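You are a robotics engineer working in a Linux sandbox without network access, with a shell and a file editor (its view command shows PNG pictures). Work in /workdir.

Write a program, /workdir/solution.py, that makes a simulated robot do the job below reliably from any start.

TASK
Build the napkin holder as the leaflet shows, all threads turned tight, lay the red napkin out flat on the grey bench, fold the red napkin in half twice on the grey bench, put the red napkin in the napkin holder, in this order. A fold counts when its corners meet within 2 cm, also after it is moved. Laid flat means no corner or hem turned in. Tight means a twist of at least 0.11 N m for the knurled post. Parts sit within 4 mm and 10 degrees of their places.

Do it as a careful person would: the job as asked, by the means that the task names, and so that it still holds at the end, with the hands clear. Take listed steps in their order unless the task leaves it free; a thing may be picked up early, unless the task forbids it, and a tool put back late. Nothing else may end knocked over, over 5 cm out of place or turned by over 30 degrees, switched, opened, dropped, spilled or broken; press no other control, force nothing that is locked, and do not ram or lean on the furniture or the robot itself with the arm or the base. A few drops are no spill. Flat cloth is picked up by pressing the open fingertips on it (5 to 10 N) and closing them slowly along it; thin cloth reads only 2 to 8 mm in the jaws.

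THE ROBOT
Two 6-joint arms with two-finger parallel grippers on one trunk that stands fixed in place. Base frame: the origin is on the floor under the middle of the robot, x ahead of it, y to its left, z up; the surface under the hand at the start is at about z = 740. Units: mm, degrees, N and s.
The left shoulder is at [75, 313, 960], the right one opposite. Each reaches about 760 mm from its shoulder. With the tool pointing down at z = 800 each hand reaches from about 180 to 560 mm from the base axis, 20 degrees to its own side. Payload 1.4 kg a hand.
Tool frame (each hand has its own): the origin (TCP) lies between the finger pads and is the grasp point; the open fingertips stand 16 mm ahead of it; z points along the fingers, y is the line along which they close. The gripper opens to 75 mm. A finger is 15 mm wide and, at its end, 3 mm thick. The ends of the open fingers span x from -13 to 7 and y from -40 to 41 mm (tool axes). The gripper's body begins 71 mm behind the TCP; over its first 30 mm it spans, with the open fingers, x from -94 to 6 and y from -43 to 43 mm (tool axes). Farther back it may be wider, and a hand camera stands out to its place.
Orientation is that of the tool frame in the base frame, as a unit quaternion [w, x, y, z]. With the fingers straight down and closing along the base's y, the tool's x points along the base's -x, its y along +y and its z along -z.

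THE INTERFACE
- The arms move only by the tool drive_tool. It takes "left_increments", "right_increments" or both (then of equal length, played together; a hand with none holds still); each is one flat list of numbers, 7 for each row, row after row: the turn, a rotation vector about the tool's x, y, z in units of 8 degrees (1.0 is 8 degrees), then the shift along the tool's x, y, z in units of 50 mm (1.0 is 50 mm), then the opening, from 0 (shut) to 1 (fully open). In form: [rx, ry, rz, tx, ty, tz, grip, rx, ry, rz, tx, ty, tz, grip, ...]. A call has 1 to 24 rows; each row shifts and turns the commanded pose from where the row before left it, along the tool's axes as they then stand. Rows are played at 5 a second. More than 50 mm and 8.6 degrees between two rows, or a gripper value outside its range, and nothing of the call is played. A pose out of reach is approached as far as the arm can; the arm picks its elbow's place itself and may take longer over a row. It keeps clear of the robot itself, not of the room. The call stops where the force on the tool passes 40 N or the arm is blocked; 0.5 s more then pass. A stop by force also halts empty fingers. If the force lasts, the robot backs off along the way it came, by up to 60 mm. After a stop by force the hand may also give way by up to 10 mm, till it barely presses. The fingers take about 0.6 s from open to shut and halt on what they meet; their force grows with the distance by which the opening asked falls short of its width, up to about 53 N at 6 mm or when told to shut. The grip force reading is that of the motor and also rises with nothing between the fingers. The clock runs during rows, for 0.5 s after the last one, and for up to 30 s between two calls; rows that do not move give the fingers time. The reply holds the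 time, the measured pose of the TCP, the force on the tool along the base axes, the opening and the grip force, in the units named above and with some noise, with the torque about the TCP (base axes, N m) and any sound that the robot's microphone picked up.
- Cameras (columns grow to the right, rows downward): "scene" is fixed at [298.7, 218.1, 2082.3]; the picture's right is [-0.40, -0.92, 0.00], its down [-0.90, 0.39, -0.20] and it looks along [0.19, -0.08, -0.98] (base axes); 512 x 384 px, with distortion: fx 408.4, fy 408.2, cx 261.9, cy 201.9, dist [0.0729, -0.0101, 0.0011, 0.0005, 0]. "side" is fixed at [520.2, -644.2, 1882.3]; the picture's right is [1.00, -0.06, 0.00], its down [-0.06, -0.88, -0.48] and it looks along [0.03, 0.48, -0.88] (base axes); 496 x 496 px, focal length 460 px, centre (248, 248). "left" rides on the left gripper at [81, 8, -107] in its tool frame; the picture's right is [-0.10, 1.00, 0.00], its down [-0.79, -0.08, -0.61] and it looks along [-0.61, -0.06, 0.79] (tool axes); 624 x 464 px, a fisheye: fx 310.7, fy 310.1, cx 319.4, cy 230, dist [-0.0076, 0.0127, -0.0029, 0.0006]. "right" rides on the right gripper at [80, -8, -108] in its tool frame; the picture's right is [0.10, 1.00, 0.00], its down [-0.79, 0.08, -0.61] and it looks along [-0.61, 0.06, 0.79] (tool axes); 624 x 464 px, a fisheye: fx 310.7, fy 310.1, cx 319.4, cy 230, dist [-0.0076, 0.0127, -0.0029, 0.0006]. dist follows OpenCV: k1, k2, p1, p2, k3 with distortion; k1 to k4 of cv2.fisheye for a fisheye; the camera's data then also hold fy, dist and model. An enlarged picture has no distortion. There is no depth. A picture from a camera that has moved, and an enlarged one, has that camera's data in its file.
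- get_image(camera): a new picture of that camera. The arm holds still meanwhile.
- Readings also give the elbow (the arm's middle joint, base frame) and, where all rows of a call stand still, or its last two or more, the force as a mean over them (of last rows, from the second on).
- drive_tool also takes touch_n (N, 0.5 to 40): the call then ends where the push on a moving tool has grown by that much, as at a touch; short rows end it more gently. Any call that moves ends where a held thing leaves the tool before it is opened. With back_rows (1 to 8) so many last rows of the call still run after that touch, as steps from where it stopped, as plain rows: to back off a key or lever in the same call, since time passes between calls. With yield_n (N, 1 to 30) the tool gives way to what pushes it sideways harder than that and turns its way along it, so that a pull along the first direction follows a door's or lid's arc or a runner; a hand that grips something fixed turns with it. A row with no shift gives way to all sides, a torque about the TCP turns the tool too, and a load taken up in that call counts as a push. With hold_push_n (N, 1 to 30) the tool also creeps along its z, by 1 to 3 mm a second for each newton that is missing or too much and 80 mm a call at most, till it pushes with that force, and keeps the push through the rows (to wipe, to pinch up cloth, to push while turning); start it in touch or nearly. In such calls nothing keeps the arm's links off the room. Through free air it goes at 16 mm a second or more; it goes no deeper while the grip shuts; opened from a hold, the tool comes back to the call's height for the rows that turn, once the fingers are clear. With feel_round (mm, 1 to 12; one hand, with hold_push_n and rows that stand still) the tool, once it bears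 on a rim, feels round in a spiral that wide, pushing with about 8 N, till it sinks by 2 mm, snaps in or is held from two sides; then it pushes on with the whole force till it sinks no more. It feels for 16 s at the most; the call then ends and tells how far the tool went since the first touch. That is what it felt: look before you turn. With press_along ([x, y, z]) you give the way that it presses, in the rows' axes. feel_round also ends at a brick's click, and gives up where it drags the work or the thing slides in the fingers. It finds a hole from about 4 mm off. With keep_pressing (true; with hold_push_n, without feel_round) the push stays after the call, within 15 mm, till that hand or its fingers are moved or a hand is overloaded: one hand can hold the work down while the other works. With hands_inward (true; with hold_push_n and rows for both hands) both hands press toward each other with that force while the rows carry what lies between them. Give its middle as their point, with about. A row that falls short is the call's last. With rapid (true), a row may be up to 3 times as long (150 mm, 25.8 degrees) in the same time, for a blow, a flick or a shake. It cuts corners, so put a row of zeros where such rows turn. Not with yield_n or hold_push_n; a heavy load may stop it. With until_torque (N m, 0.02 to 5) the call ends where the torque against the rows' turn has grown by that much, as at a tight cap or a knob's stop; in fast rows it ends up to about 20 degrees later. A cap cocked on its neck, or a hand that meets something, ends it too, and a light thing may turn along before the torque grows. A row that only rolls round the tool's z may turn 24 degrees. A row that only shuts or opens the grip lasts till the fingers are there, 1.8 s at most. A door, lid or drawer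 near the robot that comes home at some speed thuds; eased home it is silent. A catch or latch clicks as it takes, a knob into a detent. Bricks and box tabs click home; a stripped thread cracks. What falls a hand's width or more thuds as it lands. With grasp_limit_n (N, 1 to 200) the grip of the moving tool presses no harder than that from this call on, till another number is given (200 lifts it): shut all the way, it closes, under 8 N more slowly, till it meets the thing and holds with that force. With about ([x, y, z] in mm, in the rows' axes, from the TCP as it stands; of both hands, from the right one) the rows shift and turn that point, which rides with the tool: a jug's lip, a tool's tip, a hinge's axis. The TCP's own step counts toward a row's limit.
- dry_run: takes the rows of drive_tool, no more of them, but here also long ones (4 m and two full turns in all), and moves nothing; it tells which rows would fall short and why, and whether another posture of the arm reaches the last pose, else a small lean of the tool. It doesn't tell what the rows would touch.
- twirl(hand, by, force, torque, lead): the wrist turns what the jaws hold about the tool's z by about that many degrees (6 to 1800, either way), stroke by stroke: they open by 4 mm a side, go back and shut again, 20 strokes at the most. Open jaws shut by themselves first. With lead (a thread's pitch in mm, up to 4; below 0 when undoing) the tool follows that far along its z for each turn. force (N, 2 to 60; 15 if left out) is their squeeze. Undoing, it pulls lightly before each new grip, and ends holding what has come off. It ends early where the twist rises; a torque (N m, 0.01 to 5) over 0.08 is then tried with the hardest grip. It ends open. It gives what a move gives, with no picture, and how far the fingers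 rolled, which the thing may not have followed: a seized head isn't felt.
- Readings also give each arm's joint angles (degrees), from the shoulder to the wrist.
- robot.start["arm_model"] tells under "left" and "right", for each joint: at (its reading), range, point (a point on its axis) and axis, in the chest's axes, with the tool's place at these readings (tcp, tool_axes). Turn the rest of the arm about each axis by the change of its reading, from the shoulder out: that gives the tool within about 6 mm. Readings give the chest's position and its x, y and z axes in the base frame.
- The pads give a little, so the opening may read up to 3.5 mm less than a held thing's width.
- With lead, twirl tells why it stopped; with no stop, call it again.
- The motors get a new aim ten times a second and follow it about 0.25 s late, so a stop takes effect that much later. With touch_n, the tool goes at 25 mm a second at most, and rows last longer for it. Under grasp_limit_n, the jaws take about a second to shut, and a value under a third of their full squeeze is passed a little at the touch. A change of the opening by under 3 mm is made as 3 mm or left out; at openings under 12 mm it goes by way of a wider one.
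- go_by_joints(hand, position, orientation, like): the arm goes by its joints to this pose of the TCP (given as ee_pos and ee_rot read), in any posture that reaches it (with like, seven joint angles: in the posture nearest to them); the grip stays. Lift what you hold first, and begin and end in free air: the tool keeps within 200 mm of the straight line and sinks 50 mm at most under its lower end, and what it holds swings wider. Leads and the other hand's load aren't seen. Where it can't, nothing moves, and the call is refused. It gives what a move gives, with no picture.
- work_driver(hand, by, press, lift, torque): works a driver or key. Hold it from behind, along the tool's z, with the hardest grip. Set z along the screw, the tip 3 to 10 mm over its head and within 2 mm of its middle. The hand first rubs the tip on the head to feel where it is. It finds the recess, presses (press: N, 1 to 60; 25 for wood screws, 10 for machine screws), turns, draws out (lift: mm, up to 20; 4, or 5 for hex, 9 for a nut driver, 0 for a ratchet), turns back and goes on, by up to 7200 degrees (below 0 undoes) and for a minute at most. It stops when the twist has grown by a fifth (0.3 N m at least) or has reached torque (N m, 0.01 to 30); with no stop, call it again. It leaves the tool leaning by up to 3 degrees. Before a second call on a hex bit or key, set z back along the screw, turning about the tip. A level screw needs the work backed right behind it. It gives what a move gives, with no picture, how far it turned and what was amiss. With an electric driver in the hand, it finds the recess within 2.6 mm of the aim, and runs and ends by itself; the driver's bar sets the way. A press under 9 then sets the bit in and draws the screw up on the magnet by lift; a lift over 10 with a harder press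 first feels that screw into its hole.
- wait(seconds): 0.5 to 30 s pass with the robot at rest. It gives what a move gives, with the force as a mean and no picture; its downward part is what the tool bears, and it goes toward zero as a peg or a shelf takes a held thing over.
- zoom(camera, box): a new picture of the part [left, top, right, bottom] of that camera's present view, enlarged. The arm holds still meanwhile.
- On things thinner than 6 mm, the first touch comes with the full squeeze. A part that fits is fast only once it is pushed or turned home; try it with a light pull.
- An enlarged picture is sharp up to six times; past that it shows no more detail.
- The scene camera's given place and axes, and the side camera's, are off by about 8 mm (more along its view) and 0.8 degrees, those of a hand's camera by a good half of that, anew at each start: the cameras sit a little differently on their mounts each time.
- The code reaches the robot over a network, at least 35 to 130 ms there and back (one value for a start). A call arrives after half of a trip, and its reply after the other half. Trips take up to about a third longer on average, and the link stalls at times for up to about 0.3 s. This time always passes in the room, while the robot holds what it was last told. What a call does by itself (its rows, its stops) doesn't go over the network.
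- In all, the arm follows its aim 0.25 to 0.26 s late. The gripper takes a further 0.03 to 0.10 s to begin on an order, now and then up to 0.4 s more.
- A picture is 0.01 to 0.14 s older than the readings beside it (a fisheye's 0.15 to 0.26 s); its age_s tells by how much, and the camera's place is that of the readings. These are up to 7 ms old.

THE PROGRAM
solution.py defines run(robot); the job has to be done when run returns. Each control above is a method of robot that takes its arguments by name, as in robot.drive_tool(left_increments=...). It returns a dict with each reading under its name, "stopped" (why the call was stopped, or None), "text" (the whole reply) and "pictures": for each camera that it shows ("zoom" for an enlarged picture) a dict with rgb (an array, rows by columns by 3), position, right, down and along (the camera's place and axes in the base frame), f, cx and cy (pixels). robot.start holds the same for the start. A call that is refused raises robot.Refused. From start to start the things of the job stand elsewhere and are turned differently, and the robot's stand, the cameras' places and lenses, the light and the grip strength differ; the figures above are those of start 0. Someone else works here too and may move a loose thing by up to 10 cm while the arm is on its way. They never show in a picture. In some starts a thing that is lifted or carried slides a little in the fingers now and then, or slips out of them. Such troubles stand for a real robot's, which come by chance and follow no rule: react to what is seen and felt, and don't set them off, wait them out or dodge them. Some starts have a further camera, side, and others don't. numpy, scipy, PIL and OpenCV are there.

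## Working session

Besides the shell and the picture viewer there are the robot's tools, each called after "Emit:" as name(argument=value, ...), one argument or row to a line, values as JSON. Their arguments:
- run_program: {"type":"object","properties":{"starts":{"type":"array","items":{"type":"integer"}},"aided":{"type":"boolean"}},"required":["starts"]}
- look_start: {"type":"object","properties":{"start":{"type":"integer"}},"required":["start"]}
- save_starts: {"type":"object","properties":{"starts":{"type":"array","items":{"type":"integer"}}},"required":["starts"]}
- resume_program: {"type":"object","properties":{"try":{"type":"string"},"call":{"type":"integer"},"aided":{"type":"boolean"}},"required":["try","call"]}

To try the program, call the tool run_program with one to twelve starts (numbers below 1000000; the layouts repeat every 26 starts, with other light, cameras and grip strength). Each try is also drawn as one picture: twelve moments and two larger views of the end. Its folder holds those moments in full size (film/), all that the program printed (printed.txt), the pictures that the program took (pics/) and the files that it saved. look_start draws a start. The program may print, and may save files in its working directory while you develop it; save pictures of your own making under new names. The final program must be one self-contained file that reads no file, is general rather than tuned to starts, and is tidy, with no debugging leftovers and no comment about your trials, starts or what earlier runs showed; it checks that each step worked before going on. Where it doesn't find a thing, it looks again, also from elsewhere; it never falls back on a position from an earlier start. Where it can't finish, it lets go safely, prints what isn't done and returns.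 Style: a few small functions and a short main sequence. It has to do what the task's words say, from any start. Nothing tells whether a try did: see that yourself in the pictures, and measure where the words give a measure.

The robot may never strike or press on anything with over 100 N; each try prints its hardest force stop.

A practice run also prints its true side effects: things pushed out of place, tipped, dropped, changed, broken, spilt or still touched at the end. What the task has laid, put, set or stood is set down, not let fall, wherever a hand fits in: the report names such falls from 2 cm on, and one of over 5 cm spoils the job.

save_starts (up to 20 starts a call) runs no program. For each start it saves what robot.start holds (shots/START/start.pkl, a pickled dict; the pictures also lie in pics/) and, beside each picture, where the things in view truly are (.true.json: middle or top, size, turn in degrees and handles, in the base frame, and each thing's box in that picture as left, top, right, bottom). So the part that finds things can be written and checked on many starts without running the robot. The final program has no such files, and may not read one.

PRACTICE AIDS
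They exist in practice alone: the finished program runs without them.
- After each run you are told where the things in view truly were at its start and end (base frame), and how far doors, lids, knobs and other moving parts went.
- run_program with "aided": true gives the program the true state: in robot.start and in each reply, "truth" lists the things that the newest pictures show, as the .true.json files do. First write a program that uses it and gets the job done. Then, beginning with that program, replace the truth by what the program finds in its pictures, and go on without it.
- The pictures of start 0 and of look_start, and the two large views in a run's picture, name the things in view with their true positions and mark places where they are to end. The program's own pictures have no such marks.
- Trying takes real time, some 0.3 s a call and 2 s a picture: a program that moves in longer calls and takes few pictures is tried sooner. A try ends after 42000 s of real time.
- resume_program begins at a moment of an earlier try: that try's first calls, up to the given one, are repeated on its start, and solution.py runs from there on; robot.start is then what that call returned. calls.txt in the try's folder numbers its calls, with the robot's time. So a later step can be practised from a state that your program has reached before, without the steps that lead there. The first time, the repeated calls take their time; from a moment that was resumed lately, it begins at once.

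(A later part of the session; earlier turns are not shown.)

```bash
cd /workdir && wc -l src/*.py
```

```text
   235 src/a_geometry.py
   165 src/a_vision.py
    65 src/a_zshapes.py
   191 src/b_robot.py
   180 src/c_plan.py
   205 src/d_survey.py
   326 src/e_parts.py
   634 src/f_assemble.py
   122 src/g_cloth.py
   270 src/h_handling.py
   127 src/i_napkin.py
  2520 total
```

```bash
cd /workdir && cat src/h_handling.py
```

```text
# ---------------------------------------------------------------- carrying the napkin
# Pinches hold the ends of a ridge. A ridge's pose has y along the ridge and x toward the cloth that trails.

PINCH_OPENING, PINCH_PRESS = 42.0, 12.0
PLEAT, JAM = 1.1, 4.5  # closer jaws hold no pleat, and wider ones have jammed on a pleat with a flat top
LEANS = np.arange(0, 101, 2.5)

# Where a ridge goes as the hanging cloth is pulled out: back and up from its last place, and the fingers' lean toward the cloth.
# It waits at the hang, goes through the swing at a stop per row, and slowly through the touchdown. Then the jaws open by `parting`.
# `rise` gives the shares of the way to the hang that are gone at half height, at full height, and later.
Pull = collections.namedtuple("Pull", "hang swing touchdown parting rise", defaults=[(0.2, 0.4, 0.7)])
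HEM_PULL = Pull([(359, 355, 40), (359, 335, 40)], [(231, 297, 36), (124, 202, 25), (39, 91, 12)], [(-10, 44, 7), (-20, 29, 5), (-10, 10, 3), (0, 2, 0)], 55)
ROUGH_PULL = Pull([(352, 372, 0), (352, 352, 0)], [(241, 345, 0), (137, 280, -8), (59, 147, -16), (16, 52, -20)], [(0, 13, -20)], 55)
FOLD_PULL = Pull([(245, 208, 22), (245, 188, 22)], [(165, 168, 22), (100, 100, 24), (58, 46, 27)], [(28, 17, 30), (0, 10, 30)], 18)
STOW_PULL = Pull([(168, 200, 20), (168, 165, 20)], [(106, 145, 20), (57, 88, 18), (26, 42, 16)], [(10, 17, 15), (0, 10, 15)], 18, (0.05, 0.15, 0.6))


def within_reach(hand, tools, most=14.0, slack=5.0):
    """The tool poses, leaning outward about the fingertips as far as the reach needs, by `most` from one to the next."""
    tips = tools[:, :3, 3] + tools[:, :3, :3] @ FINGERTIPS
    axes = unit(np.cross((tips - shoulder(hand.side)) * [1, 1, 0], Z))

    def leant(leans):
        turns = Rotation.from_rotvec((axes * leans[..., None]).reshape(-1, 3), degrees=True).as_matrix()
        out = np.tile(tools, (len(leans), 1, 1, 1))
        out[..., :3, :3] = turns.reshape(len(leans), -1, 3, 3) @ tools[:, :3, :3]
        out[..., :3, 3] = tips - out[..., :3, :3] @ FINGERTIPS
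        return out

    room = hand.slack(leant(LEANS[:, None]))
    need = LEANS[np.argmax(room >= np.minimum(slack, room.max(0)), 0)]
    order = np.arange(len(need))
    return leant((need - most * np.abs(order[:, None] - order)).max(1)[None])[0], need


def hands_apart(rig, lefts, rights):
    """The least gap between the two arms, over pairs of tool poses."""
    gaps = []
    for tools in zip(lefts, rights):
        a, b = (arm_balls(hand, tool, PINCH_OPENING) for hand, tool in zip(rig.hands, tools))
        gaps.append(ball_gap(a[a[:, 3] > 7], b[b[:, 3] > 7]))
    return min(gaps)


def sweep(rig, stops, step=30.0, **options):
    """Move hands together through poses, given as equally long lists."""
    paths = {hand: [] for hand in stops}
    last = {hand: hand.aim for hand in stops}
    for goals in zip(*stops.values()):
        count = max(len(hand.line(goal, step, last[hand])) for hand, goal in zip(stops, goals))
        for hand, goal in zip(stops, goals):
            paths[hand] += [(blend(last[hand], goal, (i + 1) / count), hand.opening) for i in range(count)]
            last[hand] = goal
    return rig.drive(paths, **options)


def bench_room(room, points, overhang=0.0):
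    """How far points of the bench top are from its edges and from the things on it."""
    edges = (BENCH_SIZE / 2 + overhang - np.abs(carry(inv(room.bench), points)[..., :2])).min(-1)
    things = room.clutter + [Block(room.holder, (HOLDER_HALF, HOLDER_HALF, 99)), Block(room.board, (*BOARD_HALF, 99))]
    return np.min([edges] + [block.distance(points) for block in things], 0)


def free_place(room, size, yaw, wanted, overhang=0.0):
    """A place for a rectangle of cloth, clear of other things and near a wanted point."""
    spots = carry(turn(Z, yaw), box(*(np.linspace(-s / 2, s / 2, 11) for s in size), (0,)))
    middles = box(np.arange(300, 620, 10), np.arange(-200, 240, 10), (CLOTH_Z,))
    margins = bench_room(room, middles[:, None] + spots, overhang).min(1)
    scores = np.minimum(margins, 18 + margins / 10) - norm((middles[:, :2] - wanted) * [0.15, 0.05])
    return flat_pose(*middles[scores.argmax(), :2], yaw, CLOTH_Z)


# `skew` is that of the cloth there, to the ridge. An exact pinch is aimed by the hand's camera, and an even one has to draw in both sides alike.
# A late one waits till the other hand has raised a ridge, since a lower layer that lies flat is not drawn in with the upper.
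Pinch = collections.namedtuple("Pinch", "place closing cost skew exact even opening late", defaults=(0.0, 0.0, True, False, PINCH_OPENING, False))


class Carry:
    """A way for the hands to take the napkin by a ridge and bring that through `stops`. `pinches` gives the choices for each of its ends."""

    def __init__(self, room, pinches, inward, widest=0.0):
        self.room, self.grips, self.cost = room, {}, np.inf
        places = np.array([choices[0].place for choices in pinches])
        if len(places) == 2:
            inward = square_to(places[1] - places[0]) * np.sign(square_to(places[1] - places[0]) @ inward)
        self.start = flat_pose(*places.mean(0), heading(inward), CLOTH_Z)
        self.span = self.width = norm(places[-1] - places[0])
        self.widest = max(widest, self.span) * (len(places) - 1)
        self.pinches = {np.sign(square_to(inward) @ (choices[0].place - places.mean(0))): choices for choices in pinches}
        self.shifts = dict.fromkeys(room.rig.hands, 0.0)

    def tools(self, hand, sign, pinch, grip, span):
        righting = swivel(Z, -pinch.skew * np.clip(np.arange(len(self.stops) - 1) / 2, 0, 1))
        tools, leans = within_reach(hand, moved(self.stops[1:] @ shift(y=sign * span / 2) @ righting @ grip, self.shifts[hand]))
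        return np.r_[[self.start @ shift(y=sign * self.span / 2) @ grip], tools], leans

    def ways(self, hand, sign, most=9):
        """The cheapest ways in which a hand can carry one end: (cost, tool poses, pinch, grip)."""
        found = []
        options = [(pinch.cost + (lean / 13) ** 2, pinch, flat_pose(*pinch.place, heading(pinch.closing), CLOTH_Z) @ turn(X, lean) @ turn(Z, yaw) @ DOWN @ pose(-FINGERTIPS))
                   for pinch in self.pinches[sign] for lean in (0, 10, -10, 20, -20, 30, -30, 40, -40) for yaw in (90, -90)]
        crowding = [max(0, 280 - self.span) * max(0, 0.33 + sign * tool[:3, 2] @ self.start[:3, 1]) / 6 for _, _, tool in options]
        for (cost, pinch, tool), more in sorted(zip(options, crowding), key=lambda option: option[0][0] + option[1]):
            cost += more * abs(sign)
            if len(found) < most and hand.slack(tool) > 2.5:
                grip = inv(self.start @ shift(y=sign * self.span / 2)) @ tool
                tools, leans = (np.concatenate(part) for part in zip(*[self.tools(hand, sign, pinch, grip, span) for span in {self.span, self.widest}]))
                margin = hand.slack(tools).min()
                if margin > 1:
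                    margin = min(margin, self.room.clearance(hand, moved(tools, 8 * Z), PINCH_OPENING, other=False).min())
                if margin > 1:
                    found.append((cost + leans.max() / 6 + leans[-1] / 4 + 2 * max(0, 5 - margin), tools, pinch, grip))
        return found

    def plan(self, hand=None):
        """Choose the grips, for both hands or for the given one; the cost stays infinite where there are none."""
        hands = [hand] if hand else self.room.rig.hands
        signs = [0] if hand else [hand.side * np.sign(self.stops[:, 1, 1].sum()) for hand in hands]
        for ways in sorted(itertools.product(*map(self.ways, hands, signs)), key=lambda ways: sum(way[0] for way in ways)):
            cost = sum(way[0] for way in ways)
            if cost < self.cost and len(ways) == 2:
                gap = hands_apart(self.room.rig, ways[0][1], ways[1][1])
                cost += np.inf if gap < 6 else max(0, 20 - gap) / 3
            if cost < self.cost:
                self.cost, self.grips = cost, {hand: (sign, *way[2:]) for hand, sign, way in zip(hands, signs, ways)}
        return self

    def paths(self, first, last=None):
        return {hand: self.tools(hand, *grip, self.width)[0][first:last] for hand, grip in self.grips.items()}


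class Drape(Carry):
    """Pinch the napkin, lift it till it hangs, and pull it out on the bench. As the jaws open, the trailing finger stands still."""

    def __init__(self, room, pinches, inward, end, pull, widest=0.0):
        super().__init__(room, pinches, inward, widest)
        self.end, self.pull = end, pull
        back, height, lean = pull.hang[0]
        lift = [blend(self.start, end @ shift(back), share) @ shift(z=z) @ turn(Y, -share * lean)
                for share, z in zip((0, 0, *pull.rise, 1), (0, 50, 0.55 * height, *[height + 25] * 3))]
        lay = [end @ shift(x, 0, z) @ turn(Y, -lean) for x, z, lean in pull.hang + pull.swing + pull.touchdown]
        self.stops = np.array(lift + lay + [lay[-1] @ shift(-pull.parting / 2, 0, z) for z in (0, 50)])

    def held(self):
        return all(hand.width > PLEAT for hand in self.grips)

    def play(self, cloth):
        rig, landing = self.room.rig, 8 + len(self.pull.swing)
        self.shifts = pinch_up(self.room, cloth, {hand: (path[0], self.grips[hand][1]) for hand, path in self.paths(0, 1).items()})
        print("   lift", sweep(rig, self.paths(1, 6), 40), [hand.width for hand in self.grips])
        if self.widest > self.span and self.held():
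            self.stretch()
        sweep(rig, self.paths(6, 7))
        rig.update(rig.robot.wait(seconds=1.0))
        watch_hang(self)
        sweep(rig, self.paths(7, 8), 15)
        print("   pull", rig.drive({hand: [(tool, 0) for tool in path] for hand, path in self.paths(8, landing).items()}, rapid=True))
        print("   down", sweep(rig, self.paths(landing, -2), 14), [hand.width for hand in self.grips])
        watch_down(self)
        parting = self.pull.parting
        shares = np.linspace(0, 1, 2 + parting // 15)[1:]
        rig.drive({hand: [(blend(*path[:2], share), share * parting) for share in shares] + [(blend(*path[1:], share), parting) for share in (0, 0.4, 1)]
                   for hand, path in self.paths(-3).items()})

    def stretch(self):
        """Move the hands apart till the soft arms begin to lag, as the cloth between them comes taut."""
        left, right = self.room.rig.hands
        lags = [norm(at(left.aim) - at(right.aim)) - norm(at(left.pose) - at(right.pose))]
        while self.width < self.widest and self.held() and lags[-1] < min(lags) + 7:
            self.width = min(self.width + 12, self.widest)
            sweep(self.room.rig, self.paths(5, 6))
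            lags.append(norm(at(left.aim) - at(right.aim)) - norm(at(left.pose) - at(right.pose)))
        self.width -= max(0, lags[-1] - min(lags) - 5)
        print("   stretch", round(self.span), round(self.width), np.round(lags), left.width, right.width)


class Slide(Carry):
    """Press a fingertip of each hand on the napkin, and turn and shift it on the bench."""

    def __init__(self, room, start, end, spot):
        spots = carry(start, np.outer((1, -1), (*spot, 0)))[:, :2]
        super().__init__(room, [[Pinch(spot, way) for way in start[:2, :2].T] for spot in spots], start[:2, 0])
        self.stops = np.array([blend(self.start, end @ inv(start) @ self.start, share) for share in np.linspace(0, 1, 19)])

    def play(self, cloth):
        rig, paths = self.room.rig, self.paths(0)
        for hand, path in paths.items():
            travel(self.room, hand, moved(path[0], 45 * Z), 0)
        sweep(rig, {hand: [moved(path[0], 6 * Z)] for hand, path in paths.items()}, 20)
        rig.settle({hand: moved(path[0], 6 * Z) for hand, path in paths.items()}, 2.0, 1)
        steps = [(0, 3, 0), (0, 0, 0), (0, 0, 2), (0, 0, 4), *((i, 0, 6) for i in range(len(self.stops))), (-1, 0, 6)]
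        rig.drive({hand: [(hand.pushing(moved(path[i], rise * Z), -force * Z, FINGERTIPS), 0) for i, rise, force in steps] for hand, path in paths.items()})
        sweep(rig, {hand: [moved(hand.pose, rise * Z) for rise in (0, 10, 50)] for hand in paths}, 20)


def watch_hang(drape):
    pass


def watch_down(drape):
    pass


def pinch_up(room, cloth, targets):
    """Pinch a pleat with each hand at its (tool pose, pinch); returns by how much the hands' own cameras corrected these."""
    for hand, (tool, pinch) in targets.items():
        travel(room, hand, backed(tool, 45 + 25 * pinch.late), pinch.opening)
    shifts = take_pleats(room.rig, cloth, {hand: target for hand, target in targets.items() if not target[1].late})
    if len(shifts) == 1 < len(targets):
        sweep(room.rig, {hand: [moved(hand.aim, 32 * Z)] for hand in shifts}, 15)
        shifts.update(take_pleats(room.rig, cloth, {hand: target for hand, target in targets.items() if target[1].late}))
    if len(shifts) < len(targets):
        let_go(room.rig, dict.fromkeys(targets, PINCH_OPENING), 60)
        raise Mishap("a pinch did not take")
    return shifts


def take_pleats(rig, cloth, targets):
    """Pinch, and pinch anew where the jaws are empty, jammed, or off the middle that they are to hold; returns the corrections of all hands, or of none."""
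    shifts, drawn = {hand: np.zeros(3) for hand in targets}, dict.fromkeys(targets, 0.0)
    for tilt in (1.5, 3.0, 0.0, 1.5):
        tools = {hand: moved(tool @ pose(FINGERTIPS) @ turn(X, tilt * np.sign(tool[:2, 1] @ pinch.closing) * (not pinch.even)) @ pose(-FINGERTIPS), 4 * Z)
                 for hand, (tool, pinch) in targets.items()}
        sweep(rig, {hand: [moved(tool, shifts[hand])] for hand, tool in tools.items()}, 20)
        rig.settle({hand: moved(tool, shifts[hand]) for hand, tool in tools.items()}, 2.0, 1)
        for hand, (tool, pinch) in targets.items():
            if pinch.late and not drawn[hand]:
                miss = off_middle(hand, cloth, pinch, 5)
                print("   before", hand.name, round(miss, 1))
                shifts[hand] = np.r_[pinch.closing, 0] * (carry(hand.pose - tool, FINGERTIPS)[:2] @ pinch.closing - miss)
            elif pinch.exact and not drawn[hand]:
                shifts[hand] = seen_shift(hand, cloth, pinch.place, shifts[hand])
        if any(hand.slack(moved(tool, shifts[hand])) < 0 for hand, tool in tools.items()):
            break
        rig.settle({hand: moved(tool, shifts[hand]) for hand, tool in tools.items()}, 1.3, 3)
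        openings = {hand: hand.opening for hand in targets}
        press_and_close(rig, openings)
        print("   pinched", tilt, [(hand.name, hand.width) for hand in tools])
        for hand, (_, pinch) in list(targets.items()):
            miss = 0.0
            if pinch.even and hand.width > PLEAT:
                drawn[hand] += (openings[hand] - 14) / 2
                miss, openings[hand] = off_middle(hand, cloth, pinch, drawn[hand] + 5), 32
                shifts[hand] = shifts[hand] - np.r_[miss * pinch.closing, 0]
                print("   after", hand.name, round(miss, 1))
            if hand.width > PLEAT and (not pinch.even or abs(miss) < 5.5 and hand.width < JAM):
                shifts[hand] = shifts[hand] + np.r_[miss * pinch.closing, 0]
                del targets[hand], openings[hand]
        if not targets:
            return shifts
        let_go(rig, openings, 6)
    return {}


def press_and_close(rig, openings):
    """Press the open fingertips on the cloth and close them slowly, with a jiggle that keeps the joints from sticking."""
    rests = {hand: moved(hand.aim, -6 * Z) for hand in openings}
    pressed = {hand: [hand.pushing(rest, -share * PINCH_PRESS * Z, FINGERTIPS) for share in (0, 0.3, 0.6, 1, 1)] for hand, rest in rests.items()}
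    rig.drive({hand: [(tool, openings[hand]) for tool in tools] for hand, tools in pressed.items()})
    if rig.drive({hand: [(tools[-1] @ shift(0.6 * (i % 2)), width) for i, width in enumerate([*np.arange(openings[hand] - 5, 11, -5), 0, 0])]
                  for hand, tools in pressed.items()}):
        rig.drive({hand: [(tools[-1], hand.width)] * 2 + [(tools[-1], 0)] * 3 for hand, tools in pressed.items()})
    sweep(rig, {hand: [rest] for hand, rest in rests.items()}, 15)


def let_go(rig, openings, height):
    rig.drive({hand: [(backed(hand.aim, by), width) for by, width in ((6, hand.opening), (6, opening), (6, opening), (height, opening))]
               for hand, opening in openings.items()})
```

```bash
cd /workdir && cat src/i_napkin.py
```

```text
# ---------------------------------------------------------------- spreading and folding the napkin

HEM_INSET = 7.0 + PINCH_OPENING / 2  # from the held hem to the middle of a pinch
SIDE_INSET = 11.0


def tip_pinches(cloth, tip, inward, neat):
    """The ways to pinch at a tip of the outline, for a ridge that has the cloth on its inward side."""
    pinches = []
    if tip.true > 0.4:
        hem, side = sorted(tip.ways, key=lambda way: way @ inward)
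        skew = wrap(heading(side) - heading(inward))
        pinches += [Pinch(tip.place + SIDE_INSET * hem + HEM_INSET * side, turn(Z, by)[:2, :2] @ side, abs(by) / 2, skew) for by in (0, 12, -12)]
    spots = tip.place + box(range(-50, 51, 3), range(-50, 51, 3), (0,))[:, :2]
    for by in () if neat else (0, 30, -30, 60, -60, 90):
        closing = turn(Z, by)[:2, :2] @ inward
        depth = np.minimum(*(cloth.read(cloth.depth, spots + s * PINCH_OPENING / 2 * closing) for s in (1, -1)))
        misses = norm(spots - tip.place) + 50 * np.maximum(0, 10 - depth)
        pinches.append(Pinch(spots[misses.argmin()], closing, abs(by) / 8 + misses.min() / 4, exact=False))
    return sorted(pinches, key=lambda pinch: pinch.cost)


def holds(room, cloth):
    """Pairs of tips by which to lift the napkin, with their promise: true corners, a hem between them, and a wide span."""
    for a, b in itertools.combinations(cloth.tips, 2):
        span, along = norm(b.place - a.place), unit(b.place - a.place)
        inward = square_to(along) * np.sign((cloth.centre - a.place) @ square_to(along))
        beyond = ((a.place - cloth.outline) @ inward).max()
        hem = max(tip.true * (max(tip.ways @ way) > 0.97) for tip, way in ((a, along), (b, -along))) * (beyond < 20)
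        if 150 < span < NAPKIN + 25:
            offsets = cloth.plan.points[..., :2] - a.place
            hem += max(0, cloth.squareness(np.abs(offsets @ inward - 30) < 40, along)) / 2
            yield 100 * (a.true + b.true) + 70 * hem + 0.4 * span - 0.7 * beyond - 0.3 * (a.angle + b.angle) + 10 * room.whims(()), a, b, inward


def plan_spread(room, cloth, may_finish):
    """The most promising lift. Held by two true corners, the napkin is pulled toward the robot and should come to lie flat.
    Else it is pulled away, which leaves the corners that hung lowest near at hand."""
    yaw, depth = heading(room.bench[:, 0]), NAPKIN - HEM_INSET - PINCH_OPENING / 2
    toward = free_place(room, (NAPKIN, NAPKIN), yaw, (410, 20)) @ shift(NAPKIN / 2 - depth)
    away = free_place(room, (depth, NAPKIN + 50), yaw + 180, (440, 30)) @ shift(-depth / 2)
    best = (-np.inf, None)
    for promise, a, b, inward in sorted(holds(room, cloth), key=lambda hold: -hold[0])[:40]:
        for neat in (True, False)[not (may_finish and min(a.true, b.true) > 0.4 and inward[0] > 0):]:
            if promise + 100 * neat - 15 > best[0]:
                pinches = [tip_pinches(cloth, tip, inward, neat) for tip in (a, b)]
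                way = (inward, toward, HEM_PULL) if neat else (-inward * np.sign(inward[0]), away, ROUGH_PULL)
                drape = Drape(room, pinches, *way, NAPKIN + 5).plan()
                print("   hold", a.place.round(), b.place.round(), round(a.true, 1), round(b.true, 1), round(promise), round(heading(inward)), neat, drape.cost)
                best = max(best, (promise + 100 * neat - drape.cost, drape), key=lambda choice: choice[0])
    for tip in sorted(cloth.tips, key=lambda tip: tip.angle - 100 * tip.true + 10 * room.whims(())):
        for hand in room.rig.hands if best[1] is None else ():
            drape = Drape(room, [tip_pinches(cloth, tip, unit(cloth.centre - tip.place), False)], -X[:2], away, ROUGH_PULL).plan(hand)
            best = max(best, (-drape.cost, drape), key=lambda choice: choice[0])
    require(best[1], "no part of the napkin is within reach")
    return best[1]


def flat_corners(cloth):
    """The four corners, in turn, if the napkin lies flat with no corner or hem turned in."""
    corners = np.array([tip.place for tip in cloth.tips if tip.true > 0.3])
    if len(corners) == 4 and cloth.share > 0.95:
        hems = np.linspace(corners, np.roll(corners, 1, 0), 24)
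        if norm(hems[-1] - hems[0]).min() > NAPKIN - 22 and norm(hems[..., None, :] - cloth.outline).min(-1).max() < 12:
            return corners
    return None


def middle_pinch(cloth, middle, inward, inset, opening=PINCH_OPENING, late=False):
    """The pinch just inside an edge that is equally far from both its ends."""
    along, steps = square_to(inward) * np.sign(square_to(inward)[0]), np.arange(-230, 231)
    covered = cloth.read(cloth.mask, strip(middle, along, steps, np.arange(15, 45, 3)[:, None] * inward)).mean(1)
    line = middle + along * (covered @ steps / covered.sum()) + np.arange(-15, 60)[:, None] * inward
    return Pinch(line[np.argmax(cloth.read(cloth.depth, line) >= inset)], along, exact=not late, even=True, opening=opening, late=late)


def fold_drape(room, pinches):
    """Lift the napkin by its middle line, so that the halves hang side by side, and pull them out together."""
    span = norm(pinches[0].place - pinches[1].place)
    middle = free_place(room, (NAPKIN / 2, span + 50), heading(room.bench[:, 0]), (390, 0))
    return Drape(room, [[pinch] for pinch in pinches], middle[:2, 0], middle @ shift(PINCH_OPENING / 2 - NAPKIN / 4), FOLD_PULL).plan()


def plan_fold(room, cloth, opened=None):
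    """The first fold, or the second if `opened` is the direction in which the open edge lies."""
    (frame, size), second = cloth.rectangle(), opened is not None
    across = 0 if second else np.abs(frame[1, :2]).argmax()
    way = frame[:2, across] * (np.sign(frame[:2, across] @ opened) if second else 1)
    kinds = ((28, 70, True), (14, 52)) if second else [(SIDE_INSET,)] * 2
    return fold_drape(room, [middle_pinch(cloth, at(frame)[:2] + s * size[across] / 2 * way, -s * way, *kind) for s, kind in zip((1, -1), kinds)])


def plan_turn(room, cloth):
    """Turn the once folded napkin on the bench, so that both hands reach the middle of its long edges."""
    start = cloth.rectangle()[0]
    start = flat_pose(*at(start)[:2], heading(start[:, 0] * np.sign(start[0, 0])), CLOTH_Z)
    best = (np.inf, None)
    for by in (60, -60, 75, -75, 90, -90):
        end = free_place(room, (NAPKIN / 2, NAPKIN), heading(room.bench[:, 0]) + by, (400, 20), 45)
        fold = fold_drape(room, [Pinch(carry(end, (x, 0, 0))[:2], end[:2, 1]) for x in (NAPKIN / 4 - 28, 14 - NAPKIN / 4)])
        slide = Slide(room, start, end, (np.sign(by) * 55, 100)).plan()
        slide.opened = end[:2, 0]
        print("   turn", by, at(end), slide.cost, fold.cost)
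        best = min(best, (slide.cost / 2 + fold.cost + 2 * room.whims(()), slide), key=lambda choice: choice[0])
    require(best[1], "the folded napkin cannot be turned")
    return best[1]


def edge_pinches(cloth, inward):
    """At both ends of the second fold, a pinch with one finger on the bench and one on the napkin, which makes the fold stand up between them."""
    frame = cloth.rectangle()[0]
    inward = max([*frame[:2, :2].T, *-frame[:2, :2].T], key=lambda way: way @ inward)
    lines = [cloth.centre + aside * square_to(inward) - np.arange(140)[::-1, None] * inward for aside in (76, -76)]
    return [Pinch(line[np.argmax(cloth.read(cloth.depth, line) > 0)] + 17 * inward, -inward, opening=66) for line in lines]


def plan_stow(room, pinches):
    """Lift the folded napkin by its second fold, and pull it out in the holder."""
    ends = [room.holder @ turn(Z, yaw + by) @ shift(-58, 0, HOLDER_TOP + 2) for yaw in (0, 90, 180, 270) for by in (0, 12, -12)]
    best = (np.inf, None)
    for end in ends:
        if end[0, 0] > 0.5:
            drape = Drape(room, [[pinch] for pinch in pinches], -pinches[0].closing, end, STOW_PULL).plan()
            best = min(best, (drape.cost + abs(wrap(4 * heading(end[:, 0]) - 4 * heading(room.holder[:, 0]))) / 16, drape), key=lambda choice: choice[0])
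    return best[1]
```

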